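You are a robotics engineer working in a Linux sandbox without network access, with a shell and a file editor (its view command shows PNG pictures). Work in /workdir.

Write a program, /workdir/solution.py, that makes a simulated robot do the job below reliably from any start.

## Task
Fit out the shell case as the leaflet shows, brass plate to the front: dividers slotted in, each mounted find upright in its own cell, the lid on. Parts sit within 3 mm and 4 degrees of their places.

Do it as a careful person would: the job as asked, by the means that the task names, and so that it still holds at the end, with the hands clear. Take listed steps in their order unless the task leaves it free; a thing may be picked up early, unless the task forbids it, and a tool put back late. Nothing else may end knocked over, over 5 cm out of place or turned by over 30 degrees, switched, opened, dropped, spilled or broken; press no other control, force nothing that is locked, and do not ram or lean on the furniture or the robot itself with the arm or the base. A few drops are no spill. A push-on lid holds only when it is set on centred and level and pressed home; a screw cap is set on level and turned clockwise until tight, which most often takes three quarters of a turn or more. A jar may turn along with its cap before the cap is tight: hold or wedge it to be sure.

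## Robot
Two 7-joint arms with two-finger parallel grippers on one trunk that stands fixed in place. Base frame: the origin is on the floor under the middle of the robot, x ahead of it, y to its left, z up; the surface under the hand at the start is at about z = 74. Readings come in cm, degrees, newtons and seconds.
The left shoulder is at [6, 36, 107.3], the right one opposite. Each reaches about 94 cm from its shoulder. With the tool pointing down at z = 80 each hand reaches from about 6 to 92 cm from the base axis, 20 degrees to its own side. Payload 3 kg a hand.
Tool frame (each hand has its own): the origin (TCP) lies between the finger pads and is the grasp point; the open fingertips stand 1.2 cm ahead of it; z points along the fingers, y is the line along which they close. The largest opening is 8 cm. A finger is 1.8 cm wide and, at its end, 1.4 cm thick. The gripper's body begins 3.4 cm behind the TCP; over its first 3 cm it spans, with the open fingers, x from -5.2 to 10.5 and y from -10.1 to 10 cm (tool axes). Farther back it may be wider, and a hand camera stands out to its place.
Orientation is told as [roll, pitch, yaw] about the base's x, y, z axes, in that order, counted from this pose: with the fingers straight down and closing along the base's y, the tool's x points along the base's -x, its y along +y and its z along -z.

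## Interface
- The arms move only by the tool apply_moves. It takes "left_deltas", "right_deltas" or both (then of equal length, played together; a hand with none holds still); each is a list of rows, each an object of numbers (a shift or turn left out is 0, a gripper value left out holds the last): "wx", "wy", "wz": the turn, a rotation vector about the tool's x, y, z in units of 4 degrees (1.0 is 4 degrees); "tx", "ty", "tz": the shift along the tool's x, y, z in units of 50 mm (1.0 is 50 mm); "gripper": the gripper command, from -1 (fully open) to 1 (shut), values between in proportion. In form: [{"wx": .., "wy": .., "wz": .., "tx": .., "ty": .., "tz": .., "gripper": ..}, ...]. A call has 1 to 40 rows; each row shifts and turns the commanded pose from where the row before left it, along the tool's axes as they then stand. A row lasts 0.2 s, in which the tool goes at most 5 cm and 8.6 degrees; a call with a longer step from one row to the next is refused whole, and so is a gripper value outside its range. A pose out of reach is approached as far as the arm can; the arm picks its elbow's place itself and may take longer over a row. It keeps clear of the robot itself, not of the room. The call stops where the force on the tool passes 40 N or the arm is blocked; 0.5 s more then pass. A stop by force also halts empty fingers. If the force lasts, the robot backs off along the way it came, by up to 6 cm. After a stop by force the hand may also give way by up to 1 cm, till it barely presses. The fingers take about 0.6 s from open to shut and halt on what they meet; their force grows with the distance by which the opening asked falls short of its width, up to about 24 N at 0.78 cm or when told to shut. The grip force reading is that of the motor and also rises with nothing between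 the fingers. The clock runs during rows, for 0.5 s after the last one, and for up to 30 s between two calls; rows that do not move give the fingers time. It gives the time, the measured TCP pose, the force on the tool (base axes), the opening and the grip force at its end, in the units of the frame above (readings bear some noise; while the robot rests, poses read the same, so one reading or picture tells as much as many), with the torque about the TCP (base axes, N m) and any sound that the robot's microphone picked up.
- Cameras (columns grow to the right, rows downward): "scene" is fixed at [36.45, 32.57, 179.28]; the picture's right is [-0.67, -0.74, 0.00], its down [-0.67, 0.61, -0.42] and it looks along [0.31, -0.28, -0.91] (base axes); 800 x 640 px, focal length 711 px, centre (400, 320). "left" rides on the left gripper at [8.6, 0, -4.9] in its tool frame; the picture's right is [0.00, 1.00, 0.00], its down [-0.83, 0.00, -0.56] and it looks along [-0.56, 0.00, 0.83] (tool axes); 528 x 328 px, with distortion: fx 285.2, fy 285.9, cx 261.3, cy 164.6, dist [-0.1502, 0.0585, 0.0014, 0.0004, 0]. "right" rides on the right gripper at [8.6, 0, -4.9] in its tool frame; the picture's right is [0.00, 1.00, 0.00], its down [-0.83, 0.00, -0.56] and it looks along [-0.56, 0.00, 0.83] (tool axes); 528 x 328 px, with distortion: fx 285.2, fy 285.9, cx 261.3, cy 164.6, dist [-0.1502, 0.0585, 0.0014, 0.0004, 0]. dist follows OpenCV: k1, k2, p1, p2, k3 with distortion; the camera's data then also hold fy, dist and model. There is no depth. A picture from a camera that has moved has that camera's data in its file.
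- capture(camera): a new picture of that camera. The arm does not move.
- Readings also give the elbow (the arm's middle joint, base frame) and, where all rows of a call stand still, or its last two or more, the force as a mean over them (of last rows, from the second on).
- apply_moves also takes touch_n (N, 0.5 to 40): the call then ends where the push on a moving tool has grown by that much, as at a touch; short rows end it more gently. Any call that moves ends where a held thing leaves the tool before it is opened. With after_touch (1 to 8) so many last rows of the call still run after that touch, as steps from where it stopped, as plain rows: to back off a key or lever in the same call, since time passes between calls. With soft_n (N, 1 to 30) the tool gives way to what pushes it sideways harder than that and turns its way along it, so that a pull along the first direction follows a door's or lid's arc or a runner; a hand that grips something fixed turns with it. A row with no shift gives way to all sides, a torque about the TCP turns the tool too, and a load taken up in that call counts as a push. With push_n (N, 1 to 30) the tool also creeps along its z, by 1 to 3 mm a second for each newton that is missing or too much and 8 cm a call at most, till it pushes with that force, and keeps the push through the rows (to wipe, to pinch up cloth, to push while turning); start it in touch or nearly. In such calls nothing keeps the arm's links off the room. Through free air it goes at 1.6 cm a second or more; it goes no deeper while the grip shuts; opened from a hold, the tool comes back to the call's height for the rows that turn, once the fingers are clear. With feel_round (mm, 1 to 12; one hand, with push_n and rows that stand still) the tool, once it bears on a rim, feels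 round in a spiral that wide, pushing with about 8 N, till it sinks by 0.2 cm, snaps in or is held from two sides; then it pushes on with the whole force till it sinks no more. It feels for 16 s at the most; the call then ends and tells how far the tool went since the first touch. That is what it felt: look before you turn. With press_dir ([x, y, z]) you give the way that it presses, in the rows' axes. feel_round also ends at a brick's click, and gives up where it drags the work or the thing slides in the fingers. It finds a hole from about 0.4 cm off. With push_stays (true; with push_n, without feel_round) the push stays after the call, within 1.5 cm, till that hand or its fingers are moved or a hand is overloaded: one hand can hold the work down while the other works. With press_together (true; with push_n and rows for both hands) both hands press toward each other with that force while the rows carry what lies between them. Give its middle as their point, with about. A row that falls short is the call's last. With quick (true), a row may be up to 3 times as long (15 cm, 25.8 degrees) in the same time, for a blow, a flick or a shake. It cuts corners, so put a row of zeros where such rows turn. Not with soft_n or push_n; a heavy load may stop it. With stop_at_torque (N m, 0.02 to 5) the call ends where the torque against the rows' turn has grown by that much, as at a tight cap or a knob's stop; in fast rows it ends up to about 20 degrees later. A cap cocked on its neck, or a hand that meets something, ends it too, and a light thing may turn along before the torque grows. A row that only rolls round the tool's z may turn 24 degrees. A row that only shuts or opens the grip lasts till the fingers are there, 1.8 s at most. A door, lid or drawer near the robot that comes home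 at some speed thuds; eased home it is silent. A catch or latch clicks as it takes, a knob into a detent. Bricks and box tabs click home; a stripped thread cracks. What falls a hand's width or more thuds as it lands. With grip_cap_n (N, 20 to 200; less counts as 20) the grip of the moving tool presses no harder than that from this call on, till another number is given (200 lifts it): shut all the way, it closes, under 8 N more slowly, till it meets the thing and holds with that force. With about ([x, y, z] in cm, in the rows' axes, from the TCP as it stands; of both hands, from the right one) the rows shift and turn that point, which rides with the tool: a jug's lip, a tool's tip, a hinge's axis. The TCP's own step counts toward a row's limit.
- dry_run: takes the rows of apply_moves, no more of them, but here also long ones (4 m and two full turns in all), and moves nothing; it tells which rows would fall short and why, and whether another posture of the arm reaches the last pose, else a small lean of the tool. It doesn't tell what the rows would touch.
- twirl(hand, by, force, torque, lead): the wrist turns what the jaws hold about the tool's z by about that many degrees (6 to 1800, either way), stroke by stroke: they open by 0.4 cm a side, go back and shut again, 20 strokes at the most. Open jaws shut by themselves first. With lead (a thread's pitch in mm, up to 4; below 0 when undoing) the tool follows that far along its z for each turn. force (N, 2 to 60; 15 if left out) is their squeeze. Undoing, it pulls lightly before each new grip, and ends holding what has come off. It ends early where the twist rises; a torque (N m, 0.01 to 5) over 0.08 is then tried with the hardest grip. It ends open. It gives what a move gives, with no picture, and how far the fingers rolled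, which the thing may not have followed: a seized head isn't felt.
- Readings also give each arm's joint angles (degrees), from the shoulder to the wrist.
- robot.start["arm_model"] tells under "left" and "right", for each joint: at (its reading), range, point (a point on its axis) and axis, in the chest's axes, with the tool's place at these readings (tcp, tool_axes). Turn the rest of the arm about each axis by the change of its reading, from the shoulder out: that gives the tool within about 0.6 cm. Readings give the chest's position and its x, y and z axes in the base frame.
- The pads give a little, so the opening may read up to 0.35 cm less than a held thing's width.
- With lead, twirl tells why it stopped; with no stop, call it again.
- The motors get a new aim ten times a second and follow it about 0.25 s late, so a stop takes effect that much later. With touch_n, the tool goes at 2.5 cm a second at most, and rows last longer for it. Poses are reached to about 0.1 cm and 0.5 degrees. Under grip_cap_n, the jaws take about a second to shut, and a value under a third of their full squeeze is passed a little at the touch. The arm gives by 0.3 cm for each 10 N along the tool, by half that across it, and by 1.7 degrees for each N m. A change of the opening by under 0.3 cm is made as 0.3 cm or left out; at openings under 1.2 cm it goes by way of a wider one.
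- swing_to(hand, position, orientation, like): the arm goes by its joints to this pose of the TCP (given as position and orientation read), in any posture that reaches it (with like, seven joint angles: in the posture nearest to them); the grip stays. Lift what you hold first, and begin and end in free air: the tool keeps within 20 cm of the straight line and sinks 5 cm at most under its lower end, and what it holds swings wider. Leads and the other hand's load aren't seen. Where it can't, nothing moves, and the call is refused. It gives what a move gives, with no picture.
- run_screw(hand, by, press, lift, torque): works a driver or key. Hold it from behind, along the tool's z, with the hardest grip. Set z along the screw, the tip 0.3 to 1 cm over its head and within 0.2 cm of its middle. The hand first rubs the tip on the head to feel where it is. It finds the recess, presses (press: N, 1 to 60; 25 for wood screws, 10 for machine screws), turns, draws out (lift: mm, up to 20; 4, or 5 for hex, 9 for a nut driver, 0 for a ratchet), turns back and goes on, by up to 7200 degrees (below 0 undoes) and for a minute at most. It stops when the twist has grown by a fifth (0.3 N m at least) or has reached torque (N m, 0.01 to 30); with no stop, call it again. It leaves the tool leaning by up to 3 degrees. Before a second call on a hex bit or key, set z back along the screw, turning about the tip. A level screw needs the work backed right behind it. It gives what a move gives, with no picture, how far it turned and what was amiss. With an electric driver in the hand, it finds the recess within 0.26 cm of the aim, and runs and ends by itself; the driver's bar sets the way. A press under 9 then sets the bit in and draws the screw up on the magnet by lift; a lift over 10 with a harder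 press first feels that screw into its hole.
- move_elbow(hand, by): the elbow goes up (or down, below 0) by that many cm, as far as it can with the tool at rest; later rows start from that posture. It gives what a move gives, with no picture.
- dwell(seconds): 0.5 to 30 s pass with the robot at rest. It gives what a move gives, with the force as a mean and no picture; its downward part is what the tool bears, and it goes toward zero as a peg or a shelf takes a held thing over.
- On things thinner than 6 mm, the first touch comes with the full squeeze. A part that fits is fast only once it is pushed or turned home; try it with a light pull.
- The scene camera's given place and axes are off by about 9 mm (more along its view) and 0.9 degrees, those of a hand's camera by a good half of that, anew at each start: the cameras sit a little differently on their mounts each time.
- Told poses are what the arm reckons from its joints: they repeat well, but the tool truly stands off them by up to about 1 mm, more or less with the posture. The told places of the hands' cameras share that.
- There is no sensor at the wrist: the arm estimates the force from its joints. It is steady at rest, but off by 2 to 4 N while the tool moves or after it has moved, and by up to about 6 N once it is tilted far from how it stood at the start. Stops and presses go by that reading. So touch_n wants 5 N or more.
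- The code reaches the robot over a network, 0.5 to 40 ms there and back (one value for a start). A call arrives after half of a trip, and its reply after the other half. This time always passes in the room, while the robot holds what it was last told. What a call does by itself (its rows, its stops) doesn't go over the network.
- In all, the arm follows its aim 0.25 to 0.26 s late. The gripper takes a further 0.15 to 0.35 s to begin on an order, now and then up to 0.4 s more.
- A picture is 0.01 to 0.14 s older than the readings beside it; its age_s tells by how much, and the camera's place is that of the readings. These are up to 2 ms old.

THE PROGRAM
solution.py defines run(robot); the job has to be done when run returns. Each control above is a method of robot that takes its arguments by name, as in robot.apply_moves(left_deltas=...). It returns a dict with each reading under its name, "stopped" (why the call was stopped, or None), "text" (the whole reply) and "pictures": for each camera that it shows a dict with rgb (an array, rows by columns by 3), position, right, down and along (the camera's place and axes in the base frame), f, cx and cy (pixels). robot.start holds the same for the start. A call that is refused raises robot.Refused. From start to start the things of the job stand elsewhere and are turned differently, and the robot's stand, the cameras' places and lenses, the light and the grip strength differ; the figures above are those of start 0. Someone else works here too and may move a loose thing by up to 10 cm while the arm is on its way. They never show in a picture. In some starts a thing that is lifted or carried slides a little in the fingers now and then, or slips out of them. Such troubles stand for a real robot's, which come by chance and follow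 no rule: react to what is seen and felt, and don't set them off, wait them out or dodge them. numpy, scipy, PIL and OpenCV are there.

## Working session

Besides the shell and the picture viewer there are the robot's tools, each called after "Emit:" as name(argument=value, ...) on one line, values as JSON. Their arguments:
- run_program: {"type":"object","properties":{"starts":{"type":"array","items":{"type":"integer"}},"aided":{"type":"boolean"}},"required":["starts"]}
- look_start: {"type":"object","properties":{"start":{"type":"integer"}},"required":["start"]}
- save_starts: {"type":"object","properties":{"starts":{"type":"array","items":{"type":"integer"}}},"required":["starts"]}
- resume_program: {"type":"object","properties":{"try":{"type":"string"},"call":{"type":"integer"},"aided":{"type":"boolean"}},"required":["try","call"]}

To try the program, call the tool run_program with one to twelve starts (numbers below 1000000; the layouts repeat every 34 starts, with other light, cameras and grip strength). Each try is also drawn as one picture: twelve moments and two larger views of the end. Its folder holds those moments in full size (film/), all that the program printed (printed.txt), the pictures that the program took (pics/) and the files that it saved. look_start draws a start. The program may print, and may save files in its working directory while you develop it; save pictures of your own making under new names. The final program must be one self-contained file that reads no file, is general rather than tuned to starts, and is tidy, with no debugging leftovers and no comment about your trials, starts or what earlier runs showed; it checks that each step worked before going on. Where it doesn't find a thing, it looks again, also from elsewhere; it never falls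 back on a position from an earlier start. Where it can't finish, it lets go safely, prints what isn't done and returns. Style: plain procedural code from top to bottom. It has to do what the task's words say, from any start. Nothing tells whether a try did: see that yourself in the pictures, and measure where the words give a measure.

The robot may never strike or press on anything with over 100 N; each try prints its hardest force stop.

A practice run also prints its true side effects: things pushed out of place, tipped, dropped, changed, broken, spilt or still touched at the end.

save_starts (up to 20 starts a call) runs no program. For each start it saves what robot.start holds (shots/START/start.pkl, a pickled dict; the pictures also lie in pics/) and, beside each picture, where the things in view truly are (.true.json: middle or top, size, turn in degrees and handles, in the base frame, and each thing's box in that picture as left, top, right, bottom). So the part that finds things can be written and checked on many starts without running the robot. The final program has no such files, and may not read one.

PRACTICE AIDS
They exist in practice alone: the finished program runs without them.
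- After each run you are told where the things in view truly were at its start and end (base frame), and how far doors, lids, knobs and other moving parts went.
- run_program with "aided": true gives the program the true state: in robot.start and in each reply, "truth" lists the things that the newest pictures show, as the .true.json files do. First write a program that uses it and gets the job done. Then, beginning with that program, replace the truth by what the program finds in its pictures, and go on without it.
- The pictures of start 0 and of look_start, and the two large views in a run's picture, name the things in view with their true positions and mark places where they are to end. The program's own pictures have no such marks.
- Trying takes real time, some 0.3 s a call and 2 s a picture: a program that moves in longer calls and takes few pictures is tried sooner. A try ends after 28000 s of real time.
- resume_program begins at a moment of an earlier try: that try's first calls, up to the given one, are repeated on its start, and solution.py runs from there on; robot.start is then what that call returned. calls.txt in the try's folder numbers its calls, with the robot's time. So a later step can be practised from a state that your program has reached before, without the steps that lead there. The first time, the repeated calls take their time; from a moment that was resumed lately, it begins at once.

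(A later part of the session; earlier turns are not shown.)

```bash
cd /workdir && cat src/e_parts.py src/g_looks.py
```

```text
# ---------------------------------------------------------------- the parts' outlines

# Weights of red, green, blue and warmth that rise across an edge.
LESS_TEAL = (1.0, 0.0, -1.0, 0.0)
MORE_TEAL = (-1.0, 0.0, 1.0, 0.0)
WARMER = (0.0, 0.0, 0.0, 1.0)
GREENER = (-0.5, 1.0, -0.5, 0.0)
LESS_BLUE = (0.0, 0.0, -1.0, 0.0)
BRIGHTER = (0.4, 0.4, 0.2, 0.0)
DARKER = (-0.3, -0.5, -0.3, 0.0)
ANY_CHANGE = (0.0, 0.0, 0.0, 0.0)
ON_TABLE = (0, 0, 3, 2, 2, 0)


def walls():
    """For each wall of an upright box: its axis, its outward direction and its direction."""
    return [(k, side * np.eye(3)[k], np.eye(3)[1 - k]) for k in (0, 1) for side in (-1, 1)]


def box_outline(eye, half, bottom, top, colour, spacing=0.4):
    """The silhouette of an upright box as seen from the eye."""
    edges = []
    for k, outward, along in walls():
        facing = eye @ outward > half[k]
        edges.append(straight_edge(outward * half[k] + UP * (bottom if facing else top), along,
                                   max(half[1 - k] - 0.4, 0.4 * half[1 - k]), outward, colour, spacing))
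        for side in (-1, 1):
            if facing and side * eye @ along < half[1 - k]:
                corner = outward * half[k] + side * along * half[1 - k] + UP * (top + bottom) / 2
                edges.append(straight_edge(corner, UP, 0.35 * (top - bottom), side * along, colour, 0.3))
    return np.vstack(edges)


def slab_outline(eye, half):
    """The silhouette of a bright box round the origin, from whichever side it is seen."""
    edges = []
    for k, first, second in product(range(3), (-1, 1), (-1, 1)):
        along, one, other = np.roll(np.eye(3), -k, 0) * np.array([[1], [first], [second]])
        if (eye @ one > half @ np.abs(one)) != (eye @ other > half @ np.abs(other)):
            edges.append(straight_edge((one + other) * half, along, half[k] - 0.12, one + other, DARKER, 0.3))
    return np.vstack(edges)


def sighted_at(points, eye, height):
    """Where the lines from the eye to the points pass a height."""
    return points + (eye - points) * ((height - points[:, 2]) / (eye[2] - points[:, 2]))[:, None]


def inside_case(edges, eye):
    """Those edges that the eye sees through the case's opening."""
    at_rim = sighted_at(edges[:, :3], eye, CASE_HEIGHT)
    return edges[(edges[:, 2] >= CASE_HEIGHT) | (np.abs(at_rim[:, :2]) < np.array(CASE_INSIDE) - 0.15).all(1)]


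def case_outline(eye):
    """The case's silhouette, and the border of what shows of its floor between the slots."""
    inner = []
    for k, outward, along in walls():
        base = outward * CASE_INSIDE[k] + UP * (CASE_HEIGHT if eye @ outward > CASE_INSIDE[k] else CASE_FLOOR + 0.02)
        inner += [straight_edge(base + along * cell * CELL_PITCH[1 - k], along, CELL_PITCH[1 - k] / 2 - 0.7, -outward, LESS_TEAL)
                  for cell in (-1, 0, 1)]
    return np.vstack([box_outline(eye, CASE_HALF, 0, CASE_HEIGHT, LESS_TEAL), inside_case(np.vstack(inner), eye)])


def empty_case_outline(eye):
    """The case with the labels on its floor."""
    labels = [straight_edge(np.array([row * CELL_PITCH[0] + LABEL_AHEAD, column * CELL_PITCH[1], CASE_FLOOR])
                            + outward * LABEL_HALF[k], along, LABEL_HALF[1 - k] - 0.25, outward, LESS_BLUE, 0.7)
              for k, outward, along in walls() for row in (-1, 0, 1) for column in (-1, 0, 1)]
    return np.vstack([case_outline(eye), inside_case(np.vstack(labels), eye)])


def grid_outline(eye):
    """The edges of the tops of the four dividers in the case."""
    return np.vstack([straight_edge(outward * (CELL_PITCH[k] + side * DIVIDER_THICK) / 2 + UP * (CASE_FLOOR + DIVIDER_HEIGHT),
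                                    along, CASE_INSIDE[1 - k] - 1, side * outward, DARKER)
                      for k, outward, along in walls() for side in (-1, 1)])


def lid_outline(eye, bottom=LID_LIP, top=LID_TOP):
    inside = np.array(CASE_HALF) - LID_FRAME
    inner = [straight_edge(outward * inside[k] + UP * top, along, inside[1 - k] - 0.5, -outward,
                           LESS_TEAL if eye @ outward > inside[k] else DARKER) for k, outward, along in walls()]
    return np.vstack([box_outline(eye, CASE_HALF, bottom, top, LESS_TEAL), *inner])


def shut_case_outline(eye):
    return lid_outline(eye, 0, CASE_HEIGHT - LID_LIP + LID_TOP)


def board_outline(eye):
    return box_outline(eye, BOARD_HALF, 0, BOARD_THICK, WARMER, 0.8)


def divider_outline(kind):
    return lambda eye: box_outline(eye, (DIVIDER_THICK / 2, DIVIDER_LENGTH[kind] / 2), 0, DIVIDER_HEIGHT, WARMER, 0.3)


def end_outline(kind, colour):
    """The silhouette of a divider toward its -y end, as seen from above that end."""
    across, along, _ = np.eye(3)
    end, half = -DIVIDER_LENGTH[kind] / 2, DIVIDER_THICK / 2

    def outline(eye):
        sides = [straight_edge((side * half, end + 3, 0 if side * eye[0] > half else DIVIDER_HEIGHT),
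                               along, 2.8, side * across, LESS_BLUE, 0.12) for side in (-1, 1)]
        return np.vstack([straight_edge((0, end, 0), across, 0.12, -along, colour, 0.015), *sides])
    return outline


def mount_outline(eye):
    """The silhouette of a find's dark mount."""
    angles = np.radians(np.arange(0, 360, 7.5))
    outward = np.stack([np.cos(angles), np.sin(angles), 0 * angles], 1)
    facing = outward @ eye - MOUNT_RADIUS
    rim = (MOUNT_RADIUS - 0.02) * outward + np.where(facing > 0, 0, MOUNT_HEIGHT)[:, None] * UP
    return edge(rim, np.cross(UP, outward), outward, BRIGHTER)


def round_outline(name):
    """What shows of a find however it is turned: its mount, or the scallop that hides the mount."""
    if "scallop" not in name:
        return mount_outline
    outward = unit(mount_outline(UP)[:, :3] * (1, 1, 0))
    return lambda eye: edge(1.8 * outward + RIM_HEIGHT * UP, np.cross(UP, outward), outward, GREENER)


def shell_corners(name):
    """The corners of a shell's rim, anticlockwise."""
    kind = name.split()[-1]
    corners = np.array(SHELL_RIM[kind if kind in HINGE else name])
    if kind in HINGE:
        corners = np.vstack([corners[:-1], corners[:0:-1] * (1, -1)])
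    if name in FIVEFOLD:
        corners = np.vstack([corners @ turned(UP * 72 * k)[:2, :2].T for k in range(5)])
    return np.c_[corners, np.full(len(corners), RIM_HEIGHT)]


def beyond_rim(name, places):
    """How far places, given as x + iy, lie outside a shell's rim, counted from its middle."""
    corners = shell_corners(name) @ (1, 1j, 0)
    rim = np.linspace(corners, np.roll(corners, -1), 8, endpoint=False).ravel()
    return np.abs(places) - np.interp(np.angle(places), np.angle(rim), np.abs(rim), period=2 * np.pi)


def shell_outline(name):
    corners = shell_corners(name)
    colour = GREENER if "scallop" in name else DARKER
    rim = [straight_edge((a + b) / 2, unit(b - a), 0.35 * np.linalg.norm(b - a), np.cross(unit(b - a), UP), colour, 0.1)
           for a, b in zip(corners, np.roll(corners, -1, 0))]
    return lambda eye: np.vstack(rim)


def find_outline(name):
    """A find as seen from above: the shell's rim, and the mount where it shows beyond that."""
    corners, rim = shell_corners(name)[:, :2].astype(np.float32), shell_outline(name)

    def outline(eye):
        mount = mount_outline(eye)
        level = sighted_at(mount[:, :3], eye, RIM_HEIGHT)
        inside = [cv2.pointPolygonTest(corners, (x, y), True) for x, y, _ in level.tolist()]
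        return np.vstack([rim(eye), mount[np.array(inside) < -0.12]])
    return outline


def ring_colours(view, pose, height, radii):
    """The colours on rings round a find's middle at every half degree, and their places as x + iy."""
    places = np.outer(radii, np.exp(1j * np.radians(np.arange(0, 360, 0.5))))
    points = np.stack([places.real, places.imag, np.full(places.shape, height)], -1)
    return top_view(view, carried(pose, points))[0], places


def shell_turn(view, name, pose):
    """By about how much a find is turned against the given pose, from a view from above."""
    kind = name.split()[-1]
    if kind in HINGE:
        radii = np.arange(0.5, 1.35, 0.025)
        colours, places = ring_colours(view, pose, 1.7, radii)
        shade = ndimage.gaussian_filter(np.log(colours.sum(-1) + 1), (1, 3), mode=("nearest", "wrap"))
        slope = np.gradient(shade, radii, axis=0) + 1j * np.gradient(shade, np.radians(0.5), axis=1) / radii[:, None]
        seen = -slope ** 2 / (np.abs(slope) ** 2 + np.median(np.abs(slope)) ** 2)
        ribs = (places - HINGE[kind]) / places
        expected = (ribs / np.abs(ribs)) ** 2 * (np.abs(places - HINGE[kind]) > 0.7)
    elif name == "white sand dollar":
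        colours, places = ring_colours(view, pose, 1.8, np.arange(0.4, 1.0, 0.025))
        seen = ndimage.grey_closing(colours.sum(-1), (1, 31), mode="wrap") - colours.sum(-1)
        expected = np.cos(5 * (np.angle(places) - np.radians(PETAL_ANGLE)))
    else:
        colours, places = ring_colours(view, pose, RIM_HEIGHT, np.arange(0.3, 1.8, 0.025))
        low, high = np.percentile(colours.max(-1), (12, 88))
        seen = np.clip(4 * (colours.max(-1) - low) / (high - low) - 0.8, 0, 1)
        expected = beyond_rim(name, places) < 0
    match = np.fft.ifft(np.fft.fft(seen) * np.fft.fft(expected).conj()).real.sum(0)
    return wrapped(0.5 * match.argmax(), 72 if name in FIVEFOLD else 360)


def fit_find(view, name, pose, outline):
    """A find's pose from a view from above, and the share of its outline that was matched."""
    for widths in ((5, 3), (3, 2, 1.5)):
        pose = nudged(pose, (0, 0, shell_turn(view, name, pose), 0, 0, 0))
        pose, share, _ = fit_outline([view], pose, outline, (0, 0, 4 * ("dollar" not in name), 1, 1, 0.05), widths)
    return pose, share

# ---------------------------------------------------------------- looking for things

def look_from(hand, pose):
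    """A view from a pose, with empty fingers opened out of its way."""
    travel(hand, pose)
    if world["holding"] != hand and reading(hand, "finger_gap") < MAX_GAP - 0.3:
        set_gap(hand, MAX_GAP)
    return look(hand)


def look_from_afar(hand, point, distance, yaw=0.0, lean=12.0):
    """A view of a point, from as far over it as the arm reaches."""
    pose = looking_at(point, distance, yaw, lean)
    back = unit((SHOULDER[hand] - pose[:3, 3]) * (1, 1, 0))
    for _ in range(60):
        if spare_reach(hand, pose) > 1.5:
            break
        pose = shifted(pose, 0.7 * back)
    return look_from(hand, pose)


def look_from_above(hand, point):
    """A close view straight down on a point."""
    poses = [tool_pose((*point[:2], TABLE + 15), yaw, 22) @ pose_of(-CAMERA_PLACE) for yaw in range(-180, 180, 15)]
    yaw = tool_angles(hand, world["aim"][hand])[1]
    return look_from(hand, min(poses, key=lambda pose: abs(tool_angles(hand, pose)[1] - yaw)
                               + 1000 * max(0, 2 - spare_reach(hand, pose))))


def table_places(point):
    """Places from which all of the work area is seen, the nearest to a point first."""
    return sorted((np.array([x, y, TABLE]) for x in (60, 80) for y in (-48, -24, -1, 24, 48)),
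                  key=lambda place: np.linalg.norm(place - point))


def seek(what, hand, point, spot, distance=34.0):
    """Looks at a point, then round it, then all over the table, till spot(view) finds something."""
    near = [(hand, point + offset) for offset in ((0, 0, 0), (-6, 7, 0), (4, -7, 0))]
    for camera, place in near + [(nearer_hand(place), place) for place in table_places(point)]:
        found = spot(look_from_afar(camera, place, distance))
        if found is not None:
            return found
    raise Trouble(f"{what} is nowhere to be seen")


def case_in(view, otherwise=None):
    """The case's pose, if the view shows it well."""
    outline = shut_case_outline if world["shut"] else case_outline
    view["screens"] = seated_dividers()
    fits = [fit_outline([view], world["case"], outline, ON_TABLE, (20, 12, 6, 3, 2))]
    if fits[0][1] < 0.7:
        fits += [fit_outline([view], rough, outline, ON_TABLE, (20, 12, 6, 3, 2))
                 for what, rough in spot_frames(view).items() if what == "case" or world["shut"]]
    pose, share, doubt = max(fits, key=lambda fit: fit[1])
    return pose if share > 0.5 and doubt.max() < 0.15 else otherwise


def see_case(hand):
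    world["case"] = seek("the case", hand, world["case"][:3, 3] + (-1, 0, 2), case_in, 28)


def check_case(view, outline=case_outline):
    """Brings the case's pose up to date from a close view; tells whether it is about where it was."""
    view["screens"] = view.get("screens", []) + seated_dividers()
    pose, share, _ = fit_outline([view], world["case"], outline, (0, 0, 0.2, 0.1, 0.1, 0), (10, 5, 3, 2))
    print("   check_case", view["n"], ps(inverse(world["case"]) @ pose), round(share, 2))
    if share < 0.5 or apart(pose, world["case"])[0] > 0.4:
        return False
    world["case"] = pose
    return True


def lid_resting(pose):
    """How the lid lies at this place, on whatever of the case and the boards is under it."""
    local = plane_points(np.eye(4), CASE_HALF, 0.5).reshape(-1, 3)
    points = carried(pose, local)
    supports = [(world["case"], CASE_HALF, CASE_HEIGHT - LID_LIP / 2)] + [(board, BOARD_HALF, BOARD_THICK) for board in world["boards"].values()]
    heights = np.max([(beyond_edge(support, half, points) < 0) * top for support, half, top in supports], 0)
    *slope, height = linprog((0, 0, 1), -(local + UP), -heights, bounds=(None, None)).x
    return nudged(at_height(pose, TABLE + height), (*np.degrees(np.arctan((slope[1], -slope[0]))), 0, 0, 0, 0))


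def lid_in(view, otherwise=None):
    """The lid's pose, if the view shows it well."""
    rough = spot_frames(view).get("lid")
    if rough is None:
        return otherwise
    fits = []
    for turn, height in product((0, 90), (BOARD_THICK, CASE_HEIGHT / 2, CASE_HEIGHT)):
        guess = spot_knob(view, rough @ flat_pose(UP * height, turn), 4)[0]
        if height > BOARD_THICK:
            guess = spot_knob(view, lid_resting(guess), 4)[0]
        free = 0.1 * tilt_of(guess)
        guess = fit_outline([view], guess, lid_outline, (free, free, 3, 0.3, 0.3, free / 5), (20, 12, 6))[0]
        fits.append(fit_outline([view], guess, lid_outline, (0.7 + free, 0.7 + free, 1, 0.3, 0.3, 0.3), (6, 3, 2)))
    pose, share, doubt = max(fits, key=lambda fit: fit[1] - apart(spot_knob(view, fit[0], 3)[0], fit[0])[0] / 3)
    return pose if share > 0.55 and doubt[3:].max() < 0.15 else otherwise


def slot_pose(slot):
    _, place, yaw = slot
    return world["case"] @ flat_pose((*place, CASE_FLOOR), yaw)


def divider_box(kind, pose):
    return (nudged(pose, (0, 0, 0, 0, 0, DIVIDER_HEIGHT / 2)),
            np.array([DIVIDER_THICK, DIVIDER_LENGTH[kind], DIVIDER_HEIGHT]) / 2)


def seated_dividers():
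    return [divider_box(slot[0], slot_pose(slot)) for slot in world["slotted"]]


def calibrate(hand):
    """Finds how the hand's camera truly sits and how it tints colours, from views of the empty case."""
    turn = -SIDE[hand] * 90
    for _ in range(3):
        rough = seek("the case", hand, world["case"][:3, 3], lambda view: spot_frames(view).get("case"))
        views = [look_from_afar(hand, rough[:3, 3] + (x, y, 2), distance, yaw, lean) for x, y, distance, yaw, lean in
                 ((-3, 0, 25, 0, 12), (1, 0, 21, 0, -18), (-5, 0, 16, turn / 3, 0),
                  (0, -turn / 30, 25, turn, 10), (0, 0, 21, turn * 1.4, -15))]
        spread = (0.6, 0.6, 0.6, 0.5, 0.5, 0.5)
        case = fit_outline(views[:1], rough, case_outline, ON_TABLE, (30, 20, 12, 6))[0]
        case = fit_outline(views, case, case_outline, ON_TABLE, (14, 8, 4), spread)[0]
        world["case"], share, _ = fit_outline(views, case, empty_case_outline, ON_TABLE, (2, 1.5), spread)
        print("calibrate", hand, round(share, 2), world["mount"][hand], ps(world["case"]))
        if share > 0.75:
            colours, seen = top_view(views[0], plane_points(shifted(world["case"], UP * CASE_FLOOR), (6, 7), 0.3))
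            gains = FELT / np.median(colours[seen], 0)
            world["gains"][hand] = np.float32(gains / gains.mean())
            return world["case"]
        world["mount"][hand] = np.zeros(6)
    raise Trouble("the case cannot be made out")


def match_arms(cases):
    """Makes both arms reckon alike, from where each of them has seen the case."""
    if np.less(apart(*cases.values()), (0.8, 1.2)).all():
        world["case"] = flat_pose(np.mean([case[:3, 3] for case in cases.values()], 0),
                                  np.mean([yaw_of(case) for case in cases.values()]))
        for hand, case in cases.items():
            world["skew"][hand] = world["case"] @ inverse(case)
            world["aim"][hand] = world["skew"][hand] @ world["aim"][hand]


def beside_case(hand):
    """The middle of the stretch of table on the hand's side of the case."""
    return world["case"][:3, 3] + (0, SIDE[hand] * (CASE_HALF[1] + BOARD_HALF[1] + 4), 0)


def note_finds(view):
    """Notes the loose finds that a view shows, and gives them."""
    seen = {name: pose for name, pose in spot_finds(view).items() if name not in world["placed"]}
    world["finds"].update(seen)
    return seen


def survey(hand):
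    """Notes the board on the hand's side of the case, and the loose finds that show round it."""
    def board_in(view):
        note_finds(view)
        world["lid"] = lid_in(view, world["lid"])
        known = [world["boards"][hand]] if hand in world["boards"] else []
        guesses = [nudged(pose, (0, 0, 0, -back, 0, 0)) for pose in known for back in range(4)]
        for kind in DIVIDER_LENGTH:
            pair = spot_dividers(view, kind, hand)
            if len(pair) == 2 and world["stock"].setdefault(kind, hand) == hand and not world["taken"][kind]:
                guesses = [at_height(nudged(pair[0], (0, 0, 0, -HOLDERS_AHEAD[0], 0, 0)), TABLE)]
        fits = [fit_outline([view], guess, board_outline, (0, 0, 0.3, 0.3, 0.3, 0), (8, 4, 2)) for guess in guesses]
        pose, share, _ = max(fits, key=lambda fit: fit[1], default=(None, 0, None))
        if fits: print("   board", view["n"], ps(guesses[0]), ps(pose), [float(round(fit[1], 2)) for fit in fits])
        return pose if share > 0.3 else None

    middle = world["boards"][hand][:3, 3] if hand in world["boards"] else beside_case(hand)
    world["boards"][hand] = seek(f"the {hand} board", hand, middle + (-4, 0, 0), board_in, 40)


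def hand_points(gap):
    """Points on the outside of the fingers, the gripper's body and its camera, in tool axes."""
    finger = [(x, side * (gap / 2 + y), z) for side in (-1, 1) for x in (-0.9, 0, 0.9)
              for y, z in ((0, 1.2), (0.7, 1.2), (1.4, 1.2), (1.4, -0.6), (1.95, -1.5), (2.5, -2.4))]
    body = [(x, y, -3.4) for x in (-2, 2) for y in range(-10, 11, 2)]
    return np.array(finger + body + [(x, y, -4.6) for x in (-5.2, 7.2, 9, 11) for y in (-2.2, 0, 2.2)])


def frame_boxes(pose, width, height):
    """The four bars of a frame of the case's size, as boxes."""
    return [(pose @ pose_of(outward * (CASE_HALF[k] - width / 2) + UP * height / 2),
             np.abs(outward) * width / 2 + along * CASE_HALF[1 - k] + UP * height / 2) for k, outward, along in walls()]


def holder_rows(kind):
    return [world["boards"][world["stock"][kind]] @ pose_of((ahead, 0, BOARD_THICK)) for ahead in HOLDERS_AHEAD]


def standing_dividers(but):
    """Boxes round the dividers in the case and in their holders, but for the next one of the kind named."""
    return seated_dividers() + [divider_box(kind, row) for kind in world["stock"]
                                for row in holder_rows(kind)[world["taken"][kind] + (kind == but):]]


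def obstacles(but=None):
    """Boxes round what stands on the table, but for the finds and the next divider of the kind named."""
    boxes = frame_boxes(world["case"], CASE_HALF[0] - CASE_INSIDE[0], CASE_HEIGHT) + standing_dividers(but)
    boxes += [(world["case"], (*CASE_HALF, CASE_FLOOR)), (world["lid"], (*CASE_HALF, LID_TOP)), (world["lid"], (0.9, 0.9, KNOB_TOP))]
    return boxes + [(row @ pose_of((0, side * HOLDERS_ASIDE, HOLDER_HALF[2])), HOLDER_HALF)
                    for kind in world["stock"] for row in holder_rows(kind) for side in (-1, 1)]


def grey_things():
    """Boxes round what has a divider's grey and a known place."""
    return standing_dividers(None) + [(cell_pose(name) @ pose_of((LABEL_AHEAD, 0, 0)), (*LABEL_HALF, 0)) for name in FINDS]


def room_round(tool, gap, but=None):
    """How far the open hand at this pose stays from the table's things, but for the one it takes."""
    points = carried(tool, hand_points(gap))
    bodies = [(np.linalg.norm((points - pose[:3, 3])[:, :2], axis=1) - 2.05, TABLE + 3.4)
              for name, pose in world["finds"].items() if name != but]
    bodies += [(beyond_edge(pose, half[:2], points), pose[2, 3] + half[2]) for pose, half in obstacles(but)]
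    over_boards = min(np.maximum(beyond_edge(board, BOARD_HALF, points), points[:, 2] - TABLE - BOARD_THICK).min()
                      for board in world["boards"].values())
    if over_boards < 0.1 or points[:, 2].min() < TABLE + 0.1:
        return -1.0
    return min(np.maximum(level, points[:, 2] - top).min() for level, top in bodies)


# ---------------------------------------------------------------- sliding things

def shove(hand, face, shift, gap=7.0):
    """Slides a thing along the x or y axis of a pose on its face, where the fingertips bear; tells how far."""
    way = face[:3, :3] @ unit(np.array(shift, float))
    back = 0.8 + (FINGER_HALF if shift[0] else gap / 2 + FINGER_THICK)
    for lean in np.arange(0, -25, -1.0):
        start = shifted(face @ tool_pose((0, 0, 0), 0, lean) @ pose_of((0, 0, -FINGERTIP)), -back * way)
        end = shifted(start, (np.linalg.norm(shift) + 0.8) * way)
        if min(spare_reach(hand, pose) for pose in (start, end)) > 0.7:
            break
    set_gap(hand, gap)
    gone = 0.0
    if travel(hand, at_height(start, CLEAR - 2)) and move(hand, shifted(start, UP), step=0.5, touch_n=TOUCH):
        if not creep(hand, start, step=0.5):
            move(hand, shifted(world["aim"][hand], 0.1 * UP))
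    if apart(tool_now(hand), start)[0] < 0.5:
        move(hand, shifted(world["aim"][hand], (end - start)[:3, 3]), step=SLIDE_STEP, touch_n=25)
        st(hand, "shoved")
        gone = max((tool_now(hand) - start)[:3, 3] @ way - 0.8, 0)
        move(hand, shifted(world["aim"][hand], -0.8 * way), step=0.4)
    rise(hand, CLEAR)
    return gone


def slide_case(distance):
    """Slides the case by its front wall: away from the robot, or toward it below 0."""
    hand = nearer_hand(world["case"][:3, 3])
    wall = CASE_HALF[0] if distance > 0 else CASE_INSIDE[0]
    for _ in range(3):
        see_case(hand)
        before = world["case"]
        face = nudged(before, (0, 0, 0, -wall, 0, CASE_HEIGHT - 1.5 - (distance > 0)))
        world["case"] = nudged(before, (0, 0, 0, np.sign(distance) * shove(hand, face, (distance, 0, 0)), 0, 0))
        see_case(hand)
        gone = (world["case"] - before)[0, 3]
        world["drawn"]["case"] -= gone
        print("case slid", ps(world["case"]), world["drawn"])
        if abs(distance) - abs(gone) < 0.5:
            return
        distance -= gone


def slide_board(hand, distance):
    """Pulls a board nearer by its foremost divider, or pushes it back by its front edge."""
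    survey(hand)
    before = world["boards"][hand]
    if distance < 0:
        row = next(holder_rows(kind)[world["taken"][kind]] for kind in world["stock"] if world["stock"][kind] == hand)
        gone = -shove(hand, row @ pose_of((DIVIDER_THICK / 2, 0, 1.3)), (distance, 0, 0), 5.0)
    else:
        gone = shove(hand, before @ pose_of((-BOARD_HALF[0], 0, 0.35)), (distance, 0, 0))
    world["boards"][hand] = nudged(before, (0, 0, 0, gone, 0, 0))
    survey(hand)
    world["drawn"][hand] += before[0, 3] - world["boards"][hand][0, 3]
    print("board slid", hand, ps(before), ps(world["boards"][hand]), world["drawn"])
```

```bash
cd /workdir && cat e27.py mk.sh lg.sh dv.py pv.py; cat src/dbg.py; ls runs | tail -20
```

```text
_lower = lower_divider; _first = set(); _rng = np.random.default_rng(int(__import__("time").time()))
def lower_divider(hand, slot, turn, hold):
    if slot not in _first:
        _first.add(slot); e = _rng.choice([-1, 1], 3) * (0.18, 0.15, 0.3)
        hold = flat_pose((e[0], e[1], 0), e[2]) @ hold; print("   biased", e)
    return _lower(hand, slot, turn, hold)
def do_job():
    look_round(); mark("looked")
    tidy_finds()
    draw_work_near(); mark("drawn")
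    for slot in SLOTS:
        slot_divider(slot)
    mark("slotted")
def put_work_back(): pass
#!/bin/bash
# usage: mk.sh experiment.py
cd /workdir; cat src/[a-z]_*.py src/dbg.py "$@" > solution.py; python3 -m py_compile solution.py
#!/bin/bash
# usage: lg.sh RUNDIR FROMPATTERN [excluded regex]
grep -v '^$' runs/$1/printed.txt | awk -v pat="$2" '$0~pat{p=1} p' | grep -v "^   bar\|step\|check_case\|hover\|^MARK slip${3:+\\|$3}" | sed 's/np.float64//g; s/; the commanded pose is now.*//; s/stopped in row [0-9]* ([a-z]* hand): the force on the tool/STOP/; s/F \[/[/' | cut -c1-${W:-170}
import pickle,glob,sys,cv2,numpy as np
def ps(T):
    t, y = tilt_and_yaw(T)
    return "[%.2f %.2f %.2f | y %.2f t %.2f %.2f]" % (*T[:3, 3], y, t[0], t[1])
def lib():
    g={"ps":ps}
    for f in sorted(glob.glob('/workdir/src/[a-z]_*.py')): exec(compile(open(f).read(),f,'exec'),g)
    return g
globals().update({k:v for k,v in lib().items() if not k.startswith('__')})
np.set_printoptions(precision=2, suppress=True, linewidth=160)
def rundir(r): return glob.glob('/workdir/runs/%03d_*'%r)[0] if isinstance(r,int) else r
def getv(r,n):
    d=pickle.load(open('%s/v%03d.pkl'%(rundir(r),n),'rb'))
    world.clear(); world.update(skew={c:np.eye(4) for c in ("left","right","scene")}); world.update(d["world"])
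    v=view_of(d['picture'],d['camera'],d['tool'],d['gap']); v['time']=d['time']; return v
def bgr(v): return np.clip(v['image'],0,255).astype(np.uint8)[:,:,::-1].copy()
def ps(T):
    t, y = tilt_and_yaw(T)
    return "[%.2f %.2f %.2f | y %.2f t %.2f %.2f]" % (*T[:3, 3], y, t[0], t[1])
def overlay(v,items,scale=2):
    im=cv2.resize(bgr(v),None,fx=scale,fy=scale,interpolation=cv2.INTER_CUBIC)
    for pose,outline in items:
        s=find_edges(v,pose,outline,2)
        if not len(s['found']): continue
        u=project(v,carried(pose,s['points'])); m=np.abs(((u-s['pixels'])*s['normals']).sum(1))
        for p,ok in zip(u,s['found']&(m<1.2)):
            cv2.circle(im,tuple(np.round(((p+.5)*scale-.5)*8).astype(int).tolist()),10,(0,255,0) if ok else (0,0,255),-1,cv2.LINE_AA,3)
    return im
def tile(ims,cols,out='/workdir/v/a.png',labels=None):
    h=max(i.shape[0] for i in ims); w=max(i.shape[1] for i in ims)
    ims=[cv2.copyMakeBorder(i,0,h-i.shape[0],0,w-i.shape[1],0) for i in ims]
    for i,l in zip(ims,labels or []): cv2.putText(i,str(l),(4,16),0,0.55,(0,255,255),2)
    while len(ims)%cols: ims.append(np.zeros_like(ims[0]))
    cv2.imwrite(out,np.vstack([np.hstack(ims[i:i+cols]) for i in range(0,len(ims),cols)]))
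if __name__=='__main__':
    r=sys.argv[1]; r=int(r) if r.isdigit() else r; sc=float(sys.argv[2]); ns=[int(a) for a in sys.argv[4:]]
    tile([cv2.resize(bgr(getv(r,n)),None,fx=sc,fy=sc,interpolation=cv2.INTER_CUBIC if sc>1 else cv2.INTER_AREA) for n in ns],int(sys.argv[3]),labels=ns)
import sys,glob,cv2,numpy as np
from dv import tile
d,sc,cols,a,b=sys.argv[1],float(sys.argv[2]),int(sys.argv[3]),int(sys.argv[4]),int(sys.argv[5])
import os
fs=sorted((f for f in glob.glob('runs/%s/pics/*.png'%d)),key=lambda f:int(os.path.basename(f).split('_')[0]))
fs=[f for f in fs if a<=int(os.path.basename(f).split('_')[0])<=b and 'scene' not in f]
if len(sys.argv)>6: fs=fs[::int(sys.argv[6])]
print(len(fs))
tile([cv2.resize(cv2.imread(f),None,fx=sc,fy=sc,interpolation=cv2.INTER_AREA) for f in fs],cols,labels=[os.path.basename(f)[:-4] for f in fs])


# ---- development shim
import pickle as _pk, base64 as _b64, zlib as _zl
_n = [0]; _calls = [0]
class _Counter:
    def __init__(self, robot): self._r = robot
    def __getattr__(self, k):
        f = getattr(self._r, k)
        if not callable(f) or isinstance(f, type): return f
        def g(*a, **kw):
            _calls[0] += 1
            return f(*a, **kw)
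        return g
def _keep(): return {k: x for k, x in world.items() if k not in ("robot", "reply")}
def look(camera):
    r = world["robot"].capture(camera=camera)
    picture = r["pictures"][camera]
    v = view_of(picture, camera) if camera == "scene" else view_of(picture, camera, tool_now(camera), reading(camera, "finger_gap"))
    _n[0] += 1
    v["n"] = _n[0]
    world["truth"] = r.get("truth")
    _pk.dump(dict(picture=picture, camera=camera, tool=v["tool"], gap=v["gap"], world=_keep(), time=world["reply"]["time"], call=_calls[0]), open("v%03d.pkl" % _n[0], "wb"))
    return v
def mark(tag):
    print("MARK", tag, "call", _calls[0], "t=%.0f" % world["reply"]["time"])
    _pk.dump(dict(world=_keep(), call=_calls[0]), open("m_%s.pkl" % tag.replace(" ", "_"), "wb"))
np.set_printoptions(precision=2, suppress=True, linewidth=160)
def ps(T):
    t, y = tilt_and_yaw(T)
    return "[%.2f %.2f %.2f | y %.2f t %.2f %.2f]" % (*T[:3, 3], y, t[0], t[1])
def st(h, tag=""):
    print("  ", tag, h, "t=%.0f" % world["reply"]["time"], ps(tool_now(h) @ pose_of((0, 0, 0), TOOL_DOWN)), "F", reading(h, "wrist_force"), "gap", reading(h, "finger_gap"), reading(h, "grasp_force"), (world["reply"]["stopped"] or "")[:60], [v for k, v in world["reply"].items() if "sound" in k or "heard" in k] or "")
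def truths(name, src=None):
    return [t for t in (src or world.get("truth") or []) if name in t["name"]]
def pt(name):
    for t in truths(name): print("      T", t["name"], t["centre"], wrapped(t["yaw"] + 90), t["tilt"])
def begin(robot, state=None):
    world.update(robot=_Counter(robot), reply=robot.start, mount={c: np.zeros(6) for c in ("left", "right", "scene")}, gains={c: np.ones(3, np.float32) for c in ("left", "right", "scene")}, skew={c: np.eye(4) for c in ("left", "right", "scene")},
                 boards={}, finds={}, holding=None, shut=False, stock={"long":"left","short":"right"}, lid=flat_pose((0,0,0)), placed=[], slotted=[], taken={"long":0,"short":0}, loose={"long":[],"short":[]}, drawn={"case": 0, "left": 0, "right": 0}, tag="")
    world["aim"] = {h: tool_now(h) for h in SIDE}
    if state:
        d = _pk.loads(_zl.decompress(_b64.b64decode(state))); world.update(d["world"]); _calls[0] = d["call"]
_send = send
def send(hand, rows, **options):
    stopped = _send(hand, rows, **options)
    r = world["reply"]
    snd = [str(v) for k, v in r.items() if ("sound" in k or "heard" in k) and v]
    snd += [l[:120] for l in r["text"].splitlines() if any(w in l.lower() for w in ("thud", "sound", "microph", "heard"))]
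    if (stopped and "changed by as much" not in stopped) or snd:
        print("EVENT call", _calls[0], "t=%.0f" % r["time"], hand, ps(tool_now(hand) @ pose_of((0, 0, 0), TOOL_DOWN)), "gap", reading(hand, "finger_gap"), (stopped or "")[:150], snd)
    return stopped
_run = run
_slips = [0]
def dbg_slip(hand):
    at = tool_now(hand)[:3, 3]
    world["robot"].dwell(seconds=1); v = look("scene")
    T = sorted(world.get("truth") or [], key=lambda t: np.hypot(*(np.array(t["centre"]) - at)[:2]))
    T = [t for t in T if "board" not in t["name"] and "shell case" not in t["name"]]
    _slips[0] += 1
    print("EVENT slip", _slips[0], "view", v["n"], at, "; ".join("%s %s y%d t%d" % (t["name"].replace("mounted ", ""), t["centre"], wrapped(t["yaw"] + 90), t["tilt"]) for t in T[:2]))
    mark("slip%d" % _slips[0])
_inject = dict(rng=None, left=0, at=None, held=0.0, p=0.0, span=(0, 20))
_send2 = send
def send(hand, rows, **options):
    """practice only: lets the held part go at a random moment"""
    J = _inject
    if J["rng"] is None or world["holding"] != hand or "gripper" in rows[0]:
        if world["holding"] is None: J["at"] = None
        return _send2(hand, rows, **options)
    if J["at"] is None:
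        J["at"] = J["rng"].integers(*J["span"]) if J["left"] > 0 and J["rng"].random() < J["p"] else 10 ** 6
    if J["at"] >= len(rows):
        J["at"] -= len(rows)
        return _send2(hand, rows, **options)
    k = J["at"]; J["left"] -= 1; J["at"] = None
    gap = reading(hand, "finger_gap") + 0.45
    rows = [dict(r) for r in rows[:k + 4]]
    rows[k]["gripper"] = float(1 - 2 * gap / MAX_GAP)
    world["reply"] = world["robot"].apply_moves(**{f"{hand}_deltas": rows + [{"tx": 0.0}] * 4})
    world["reply"] = world["robot"].apply_moves(**{f"{hand}_deltas": [{"gripper": 1.0}] * 3})
    print("EVENT injected", hand, ps(tool_now(hand) @ pose_of((0, 0, 0), TOOL_DOWN)), "gap", reading(hand, "finger_gap"))
    if reading(hand, "finger_gap") > 0.15: J["at"] = 10 ** 6
    return "injected"
_send3 = send
_elb = {"left": 52, "right": 52}
def send(hand, rows, **options):
    s = _send3(hand, rows, **options)
    e = SIDE[hand] * reading(hand, "elbow")[1]
    if e > _elb[hand] + 2:
        _elb[hand] = e; print("EVENT elbow", hand, reading(hand, "elbow"), reading(hand, "joint angles"), reading(hand, "position"))
    return s
050_start49
051_start100
051_start101
051_start102
051_start103
051_start104
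051_start105
051_start106
051_start107
051_start108
051_start109
052_start100
052_start103
052_start104
052_start106
052_start108
053_start100
053_start103
053_start104
053_start108
```

```bash
cd /workdir && for s in 100 108; do echo == $s; grep -v '^$' runs/053_start$s/printed.txt | awk '/MARK drawn/{p=1} p' | grep -v "check_case\|hover\|gripped\|FALLEN\|      T" | cut -c1-120 | head -64; done
```

```text
== 100
MARK drawn call 97 t=193
divider ('long', (3.1, 0.0), 0.0) left merit 0.36 [79.62 38.44 74.80 | y -178.68 t 0.00 0.00] 2.2 180
   on wall [0.06 0.01 -0.05 | y -0.14 t 0.00 0.00]
   held 28 [0.03 -0.04 0.00 | y -0.57 t 0.00 0.00] (np.float64(1.0), array([0.  , 0.  , 0.11, 0.02, 0.01, 0.  ]))
   biased [ 0.18 -0.15 -0.3 ]
   step A [-0.05 0.16 3.66 | y -0.16 t 2.90 0.21] [3.3, 1.1, 3.0]
   step A2 [0.04 0.12 3.55 | y -0.17 t 2.80 0.11] [5.1, 2.4, 2.0]
   step B [0.12 -0.05 3.50 | y -0.17 t 3.00 0.01] [3.0, -1.6, 0.4]
   step C [0.01 -0.14 2.83 | y -0.07 t -0.10 -0.00] [1.1, 2.5, 1.1]
   step D [-0.01 -0.07 0.24 | y -0.17 t -0.50 0.10] [1.5, 2.1, 2.9]
   on wall [0.03 0.25 -0.02 | y 0.35 t -0.40 -0.10]
   held 32 [0.04 0.04 0.00 | y -0.45 t 0.00 0.00] (np.float64(1.0), array([0.  , 0.  , 0.11, 0.02, 0.01, 0.  ]))
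   step A [-0.00 0.11 3.62 | y 0.06 t 3.10 0.13] [1.4, 1.6, 1.7]
   step A2 [0.01 0.15 3.36 | y -0.05 t 2.90 -0.28] [1.8, 1.1, 1.2]
   step B [0.06 -0.13 3.41 | y 0.05 t 3.00 -0.27] [0.8, -2.6, 0.9]
   step C [0.02 -0.10 2.80 | y 0.05 t -0.10 -0.00] [1.1, 1.5, 0.6]
   step D [0.00 -0.04 -0.01 | y -0.15 t -0.20 0.10] [1.9, 0.7, 4.9]
   bar [72.19 8.27 77.80 | y 4.00 t 4.18 0.29] [72.88 9.45 76.70 | y 0.63 t 0.72 -0.44] share 0.80 grey 2.86 other 0.04
   bar [72.19 8.27 77.80 | y 5.12 t 1.70 30.22] [72.88 9.45 76.70 | y 0.62 t 0.72 -0.38] share 0.81 grey 2.86 other 0.04
   bar [72.19 8.27 77.80 | y 6.42 t -1.66 60.07] [72.00 9.10 77.23 | y 0.91 t 0.02 46.39] share 0.85 grey 1.69 other 0.1
   bar [72.19 8.27 77.80 | y 8.19 t -6.28 89.78] [71.80 8.93 78.34 | y 2.08 t -2.17 113.20] share 0.79 grey 2.27 other 0
   bar [72.19 8.27 77.80 | y 11.26 t -13.40 119.16] [71.80 9.34 78.32 | y 1.73 t -1.87 113.33] share 0.77 grey 2.30 othe
   bar [72.19 8.27 77.80 | y 19.57 t -29.14 146.87] [73.27 8.42 76.69 | y 6.92 t -10.70 162.37] share 0.47 grey 2.72 oth
   bar [72.19 12.74 77.81 | y -4.00 t -4.22 0.30] [72.86 12.27 76.71 | y 0.05 t -0.31 -0.51] share 0.67 grey 2.59 other 
   bar [72.19 12.74 77.81 | y -5.13 t -1.74 30.22] [72.83 10.32 76.76 | y -0.28 t -0.69 -0.35] share 0.81 grey 2.86 othe
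   bar [72.19 12.74 77.81 | y -6.44 t 1.64 60.07] [72.02 12.27 77.06 | y -0.02 t -0.35 56.25] share 0.72 grey 1.52 other
   bar [72.19 12.74 77.81 | y -8.23 t 6.28 89.78] [71.79 12.17 78.33 | y -0.15 t -0.10 113.61] share 0.65 grey 2.16 othe
   bar [72.19 12.74 77.81 | y -11.33 t 13.45 119.15] [71.79 12.11 78.34 | y -0.05 t -0.19 113.85] share 0.67 grey 2.17 o
   bar [72.19 12.74 77.81 | y -19.71 t 29.30 146.83] [73.30 11.40 76.79 | y -0.73 t 0.75 158.34] share 0.47 grey 2.68 ot
   bar [91.31 7.69 79.98 | y 14.00 t 10.86 2.71] [93.33 7.45 78.73 | y 3.20 t 21.61 -81.54] share 0.59 grey 1.97 other 0
   bar [91.31 7.69 79.98 | y 17.01 t 2.54 31.73] [92.36 7.59 79.26 | y 3.73 t 21.88 -79.61] share 0.60 grey 1.97 other 0
   bar [91.31 7.69 79.98 | y 20.47 t -8.03 60.09] [93.79 6.57 78.43 | y 25.84 t -22.79 90.41] share 0.61 grey 1.97 other
   bar [91.31 7.69 79.98 | y 25.19 t -21.77 87.33] [93.56 7.45 78.62 | y 26.46 t -23.75 90.93] share 0.59 grey 1.97 othe
   bar [91.31 7.69 79.98 | y 33.26 t -41.60 111.89] [92.04 7.78 79.40 | y 41.85 t -57.58 121.55] share 0.53 grey 1.97 ot
   bar [91.31 7.69 79.98 | y 54.16 t -79.78 124.85] [92.14 7.86 79.42 | y 42.92 t -60.05 124.40] share 0.53 grey 1.96 ot
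   bar [72.81 9.81 76.50 | y 0.11 t 0.00 0.00] [72.91 9.81 76.62 | y 0.17 t -0.03 -0.04] share 0.80 grey 2.88 other 0.05
   slot 1.71 best 1.72
   score 1.91 ['1.98', '0.23']
RESULT divider [0.10 0.00 0.12 | y 0.06 t -0.03 -0.04]
divider ('long', (-3.1, 0.0), 0.0) left merit 0.35 [84.49 38.48 74.80 | y -178.55 t 0.00 0.00] 2.2 180
   on wall [-0.13 -0.13 0.04 | y 0.49 t 0.30 -0.20]
   held 40 [0.05 -0.09 0.00 | y -0.53 t 0.00 0.00] (np.float64(1.0), array([0.  , 0.  , 0.11, 0.02, 0.01, 0.  ]))
   biased [-0.18  0.15  0.3 ]
   step A [0.02 0.15 3.56 | y 0.39 t 3.00 0.06] [1.5, 0.7, -0.3]
   step A2 [0.03 0.11 3.33 | y 0.19 t 2.90 -0.05] [2.5, 1.1, -0.6]
   step B [0.02 -0.16 3.34 | y 0.19 t 2.90 -0.05] [1.7, 0.4, -0.5]
   step C [-0.01 -0.07 2.87 | y -0.01 t -0.10 -0.30] [-0.7, 1.0, 0.6]
   step D [0.04 -0.12 1.12 | y -0.01 t -0.20 -0.00] [0.5, 0.8, 0.0]
   on wall [-0.07 0.13 -0.03 | y 0.42 t -0.00 0.00]
   held 44 [0.05 0.04 0.00 | y -0.39 t 0.00 0.00] (np.float64(1.0), array([0.  , 0.  , 0.11, 0.02, 0.01, 0.  ]))
   step A [0.01 0.14 3.53 | y 0.13 t 2.90 -0.37] [1.1, 1.0, -1.0]
   step A2 [0.04 0.14 3.39 | y -0.15 t 3.00 0.01] [1.3, 1.2, 0.5]
   step B [0.08 -0.07 3.44 | y -0.25 t 3.20 0.11] [2.9, -1.5, 0.9]
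   step C [0.03 -0.10 2.84 | y -0.15 t 0.20 0.00] [1.3, 0.5, 0.9]
   step D [0.04 -0.03 0.02 | y -0.05 t -0.20 -0.10] [1.2, 2.7, 1.6]
   bar [66.49 9.52 77.33 | y 0.00 t 0.50 0.00] [66.81 9.52 76.66 | y -0.16 t 0.28 0.23] share 0.77 grey 2.87 other 0.04
   bar [66.49 9.52 77.33 | y 0.13 t 0.45 30.00] [66.76 9.48 76.67 | y -0.15 t 0.23 2.65] share 0.94 grey 2.87 other 0.04
   bar [66.49 9.52 77.33 | y 0.29 t 0.30 60.00] [66.11 8.97 77.00 | y -0.12 t 0.32 35.14] share 0.85 grey 1.65 other 0.1
   bar [66.49 9.52 77.33 | y 0.50 t 0.00 90.00] [65.91 8.76 78.65 | y 0.38 t -0.07 130.94] share 0.54 grey 2.17 other 0.
   bar [66.49 9.52 77.33 | y 0.86 t -0.60 120.00] [65.74 9.01 78.25 | y 0.24 t 0.13 111.74] share 0.67 grey 2.07 other 0
   bar [66.49 9.52 77.33 | y 1.86 t -2.26 149.98] [67.49 9.44 76.72 | y 6.23 t -8.62 150.25] share 0.36 grey 2.14 other 
   bar [66.40 12.53 77.43 | y -6.00 t -2.20 0.23] [66.83 11.93 76.66 | y -0.33 t -0.06 0.14] share 0.67 grey 2.65 other 
   bar [66.40 12.53 77.43 | y -6.59 t 1.14 30.05] [66.12 11.82 77.02 | y -0.39 t 0.13 35.15] share 0.79 grey 1.57 other 
   bar [66.40 12.53 77.43 | y -7.28 t 4.94 59.82] [66.10 11.05 77.02 | y -0.28 t 0.20 35.82] share 0.86 grey 1.62 other 
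== 108
MARK drawn call 93 t=175
divider ('long', (3.1, 0.0), 0.0) left merit 0.36 [79.75 34.88 74.80 | y 178.60 t 0.00 0.00] 2.2 180
   on wall [-0.00 0.04 0.01 | y 0.06 t -0.10 -0.00]
   held 27 [0.03 0.02 0.00 | y 0.12 t 0.00 0.00] (np.float64(0.8681318681318682), array([0.  , 0.  , 0.13, 0.02, 0.01, 0
   biased [-0.18  0.15 -0.3 ]
   step A [0.02 0.21 3.61 | y -0.03 t 3.50 0.17] [0.6, -0.8, 1.7]
   step A2 [0.07 0.14 3.50 | y -0.04 t 3.00 -0.12] [0.6, -2.5, 2.1]
   step B [0.05 -0.21 3.40 | y 0.07 t 2.80 0.08] [0.3, -3.7, 0.6]
   step C [0.01 -0.15 2.82 | y 0.16 t 0.10 -0.40] [1.4, 0.2, 3.3]
   step D [0.10 -0.11 1.10 | y -0.14 t -0.10 -0.10] [1.2, -0.3, 0.9]
   on wall [-0.18 0.10 0.91 | y -0.13 t -0.20 -0.10]
   held 31 [0.13 0.35 0.00 | y -0.31 t 0.00 0.00] (np.float64(0.7755102040816326), array([0.  , 0.  , 0.14, 0.02, 0.01, 
   step A [0.07 0.18 3.64 | y -0.06 t 3.20 -0.19] [1.4, -1.1, 1.7]
   step A2 [-0.01 0.14 3.37 | y 0.15 t 2.80 0.12] [1.3, -1.8, 1.5]
   step B [0.00 -0.09 3.43 | y 0.15 t 2.90 0.12] [0.8, -5.0, 2.8]
   step C [-0.01 -0.13 2.83 | y -0.15 t -0.30 -0.00] [-0.3, -1.1, 1.4]
   step D [0.04 -0.10 0.15 | y -0.15 t 0.10 0.00] [0.0, -0.4, 1.8]
   bar [68.17 4.47 78.57 | y 4.00 t -5.39 -0.38] [68.27 5.42 78.15 | y 0.92 t -8.77 4.84] share 0.97 grey 2.94 other 0.0
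   bar [68.17 4.47 78.57 | y 2.55 t -6.98 29.63] [68.27 5.42 78.15 | y 0.93 t -8.75 4.87] share 0.97 grey 2.94 other 0.0
   bar [68.17 4.47 78.57 | y 0.88 t -7.45 59.68] [68.32 4.55 78.36 | y 6.09 t -12.50 92.81] share 0.46 grey 2.25 other 0
   bar [68.17 4.47 78.57 | y -1.40 t -6.28 89.78] [67.29 4.74 79.54 | y -8.14 t -0.51 98.28] share 0.66 grey 2.09 other 
   bar [68.17 4.47 78.57 | y -5.34 t -1.86 119.84] [68.48 4.47 77.90 | y 7.55 t -14.13 116.65] share 0.39 grey 2.52 othe
   bar [68.17 4.47 78.57 | y -15.97 t 13.72 148.93] [68.89 4.33 76.23 | y -21.34 t 21.07 140.25] share 0.63 grey 2.32 ot
   bar [68.11 7.45 78.23 | y -2.00 t -9.61 0.34] [68.25 6.71 77.94 | y 0.77 t -9.07 4.84] share 0.91 grey 2.77 other 0.0
   bar [68.11 7.45 78.23 | y -4.58 t -7.66 30.42] [68.25 6.71 77.94 | y 0.78 t -9.07 4.88] share 0.91 grey 2.77 other 0.
   bar [68.11 7.45 78.23 | y -7.56 t -3.70 60.35] [68.25 6.71 77.94 | y 0.77 t -9.07 4.91] share 0.91 grey 2.77 other 0.
   bar [68.11 7.45 78.23 | y -11.62 t 3.14 89.95] [67.23 6.84 79.21 | y -9.19 t 0.08 97.84] share 0.74 grey 2.00 other 0
   bar [68.11 7.45 78.23 | y -18.58 t 15.62 118.51] [67.38 6.90 79.83 | y -16.78 t 11.95 124.77] share 0.64 grey 2.32 ot
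   bar [68.11 7.45 78.23 | y -36.86 t 46.27 141.25] [68.87 6.51 75.84 | y -24.79 t 25.59 139.77] share 0.40 grey 2.10 ot
   bar [68.39 1.47 78.82 | y 6.00 t -3.39 -0.36] [68.33 2.98 78.52 | y 1.06 t -8.46 4.92] share 0.77 grey 2.67 other 0.2
   bar [68.39 1.47 78.82 | y 5.09 t -6.21 29.53] [68.34 2.57 78.58 | y 1.06 t -8.43 4.97] share 0.75 grey 2.61 other 0.3
   bar [68.39 1.47 78.82 | y 4.03 t -8.32 59.48] [67.61 1.59 79.24 | y -1.61 t -7.42 46.34] share 0.49 grey 1.65 other 0
   bar [68.39 1.47 78.82 | y 2.59 t -9.41 89.51] [67.36 2.05 79.92 | y -7.60 t -0.83 98.51] share 0.57 grey 1.85 other 0
   bar [68.39 1.47 78.82 | y 0.10 t -8.43 119.64] [67.34 2.73 79.83 | y -7.69 t -0.74 98.64] share 0.58 grey 1.93 other 
   bar [68.39 1.47 78.82 | y -6.68 t -0.30 149.82] [67.62 4.85 80.26 | y -19.87 t 18.17 136.52] share 0.47 grey 2.50 oth
   bar [68.30 5.49 76.50 | y 1.40 t 0.00 0.00] [68.40 5.49 76.54 | y 1.36 t 0.01 -0.00] share 0.18 grey 2.32 other 0.61
   slot 0.34 best 1.94
   score 1.94 ['2.29', '0.14']
   ways [0.36, 0.36, 0.3, 0.3, 0.3, 0.3] tilt 10
   at fallen 0.07 left t=327 [68.15 9.14 78.43 | y -88.79 t -8.60 -0.28] F [1.0, -1.4, 3.2] gap 2.03 0.1  
   on wall [-0.04 0.01 -0.03 | y -0.28 t -0.40 0.10]
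   held 37 [0.04 -0.05 0.00 | y 0.17 t 0.00 0.00] (np.float64(0.8913043478260869), array([0.  , 0.  , 0.12, 0.02, 0.01, 
   step A [-0.02 0.14 3.57 | y 0.05 t 3.00 0.09] [-0.3, 0.2, 2.7]
   step A2 [0.01 0.16 3.40 | y -0.15 t 2.90 0.18] [1.2, 0.2, 2.2]
   step B [0.05 -0.09 3.41 | y 0.14 t 3.30 -0.20] [0.0, -2.0, 1.6]
   step C [-0.04 -0.12 2.90 | y 0.05 t 0.10 -0.20] [-0.7, 1.6, 4.1]
   step D [-0.01 -0.04 0.23 | y 0.14 t 0.00 0.00] [1.5, -0.7, 1.5]
   bar [67.83 5.52 77.51 | y 4.00 t 1.86 0.13] [68.27 5.53 76.55 | y 1.72 t -0.01 4.89] share 0.98 grey 2.90 other 0.01
   bar [67.83 5.52 77.51 | y 4.50 t -0.40 30.05] [68.26 5.53 76.55 | y 1.72 t -0.01 5.07] share 0.98 grey 2.90 other 0.0
   bar [67.83 5.52 77.51 | y 5.08 t -3.06 59.94] [67.56 6.68 76.96 | y 1.67 t -1.13 39.76] share 0.86 grey 1.64 other 0.
   bar [67.83 5.52 77.51 | y 5.87 t -6.28 89.78] [67.38 4.63 78.28 | y 1.75 t -3.51 119.12] share 0.64 grey 2.15 other 0
   bar [67.83 5.52 77.51 | y 7.23 t -10.62 119.51] [67.40 5.96 78.44 | y 1.96 t -3.98 126.26] share 0.62 grey 2.34 other
   bar [67.83 5.52 77.51 | y 10.96 t -18.87 148.75] [67.61 6.09 78.70 | y 2.38 t -5.01 141.90] share 0.52 grey 2.57 othe
   bar [67.68 8.51 77.66 | y 0.00 t -1.56 0.00] [68.22 7.43 76.54 | y 1.52 t -0.43 4.96] share 0.76 grey 2.67 other 0.06
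   bar [67.68 8.51 77.66 | y -0.42 t -1.41 30.00] [68.21 7.43 76.54 | y 1.52 t -0.43 5.14] share 0.76 grey 2.67 other 0.
   bar [67.68 8.51 77.66 | y -0.90 t -0.94 60.00] [67.55 7.44 76.94 | y 1.40 t -1.32 39.66] share 0.77 grey 1.60 other 0
   bar [67.68 8.51 77.66 | y -1.56 t -0.00 90.00] [67.31 6.87 78.25 | y 0.94 t -2.73 118.65] share 0.62 grey 2.10 other 
   bar [67.68 8.51 77.66 | y -2.70 t 1.88 119.97] [67.31 6.87 78.27 | y 1.08 t -2.88 119.24] share 0.62 grey 2.11 other 
   bar [67.68 8.51 77.66 | y -5.81 t 7.06 149.80] [67.55 8.15 78.70 | y 0.55 t -2.71 141.74] share 0.47 grey 2.35 other 
   bar [68.02 2.51 77.44 | y 8.00 t 5.01 0.70] [68.28 5.15 76.56 | y 1.95 t 0.35 4.80] share 0.98 grey 2.88 other 0.01
   bar [68.02 2.51 77.44 | y 9.36 t 0.36 30.38] [68.31 4.15 76.55 | y 1.92 t 0.30 5.13] share 0.84 grey 2.75 other 0.01
   bar [68.02 2.51 77.44 | y 10.92 t -5.33 59.89] [67.64 4.39 76.94 | y 1.92 t -0.96 39.09] share 0.85 grey 1.66 other 0
   bar [68.02 2.51 77.44 | y 13.06 t -12.53 89.12] [67.38 4.60 78.27 | y 2.40 t -4.17 119.10] share 0.66 grey 2.15 other
   bar [68.02 2.51 77.44 | y 16.75 t -22.69 117.70] [67.38 4.61 78.28 | y 2.52 t -4.31 119.46] share 0.65 grey 2.16 othe
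```

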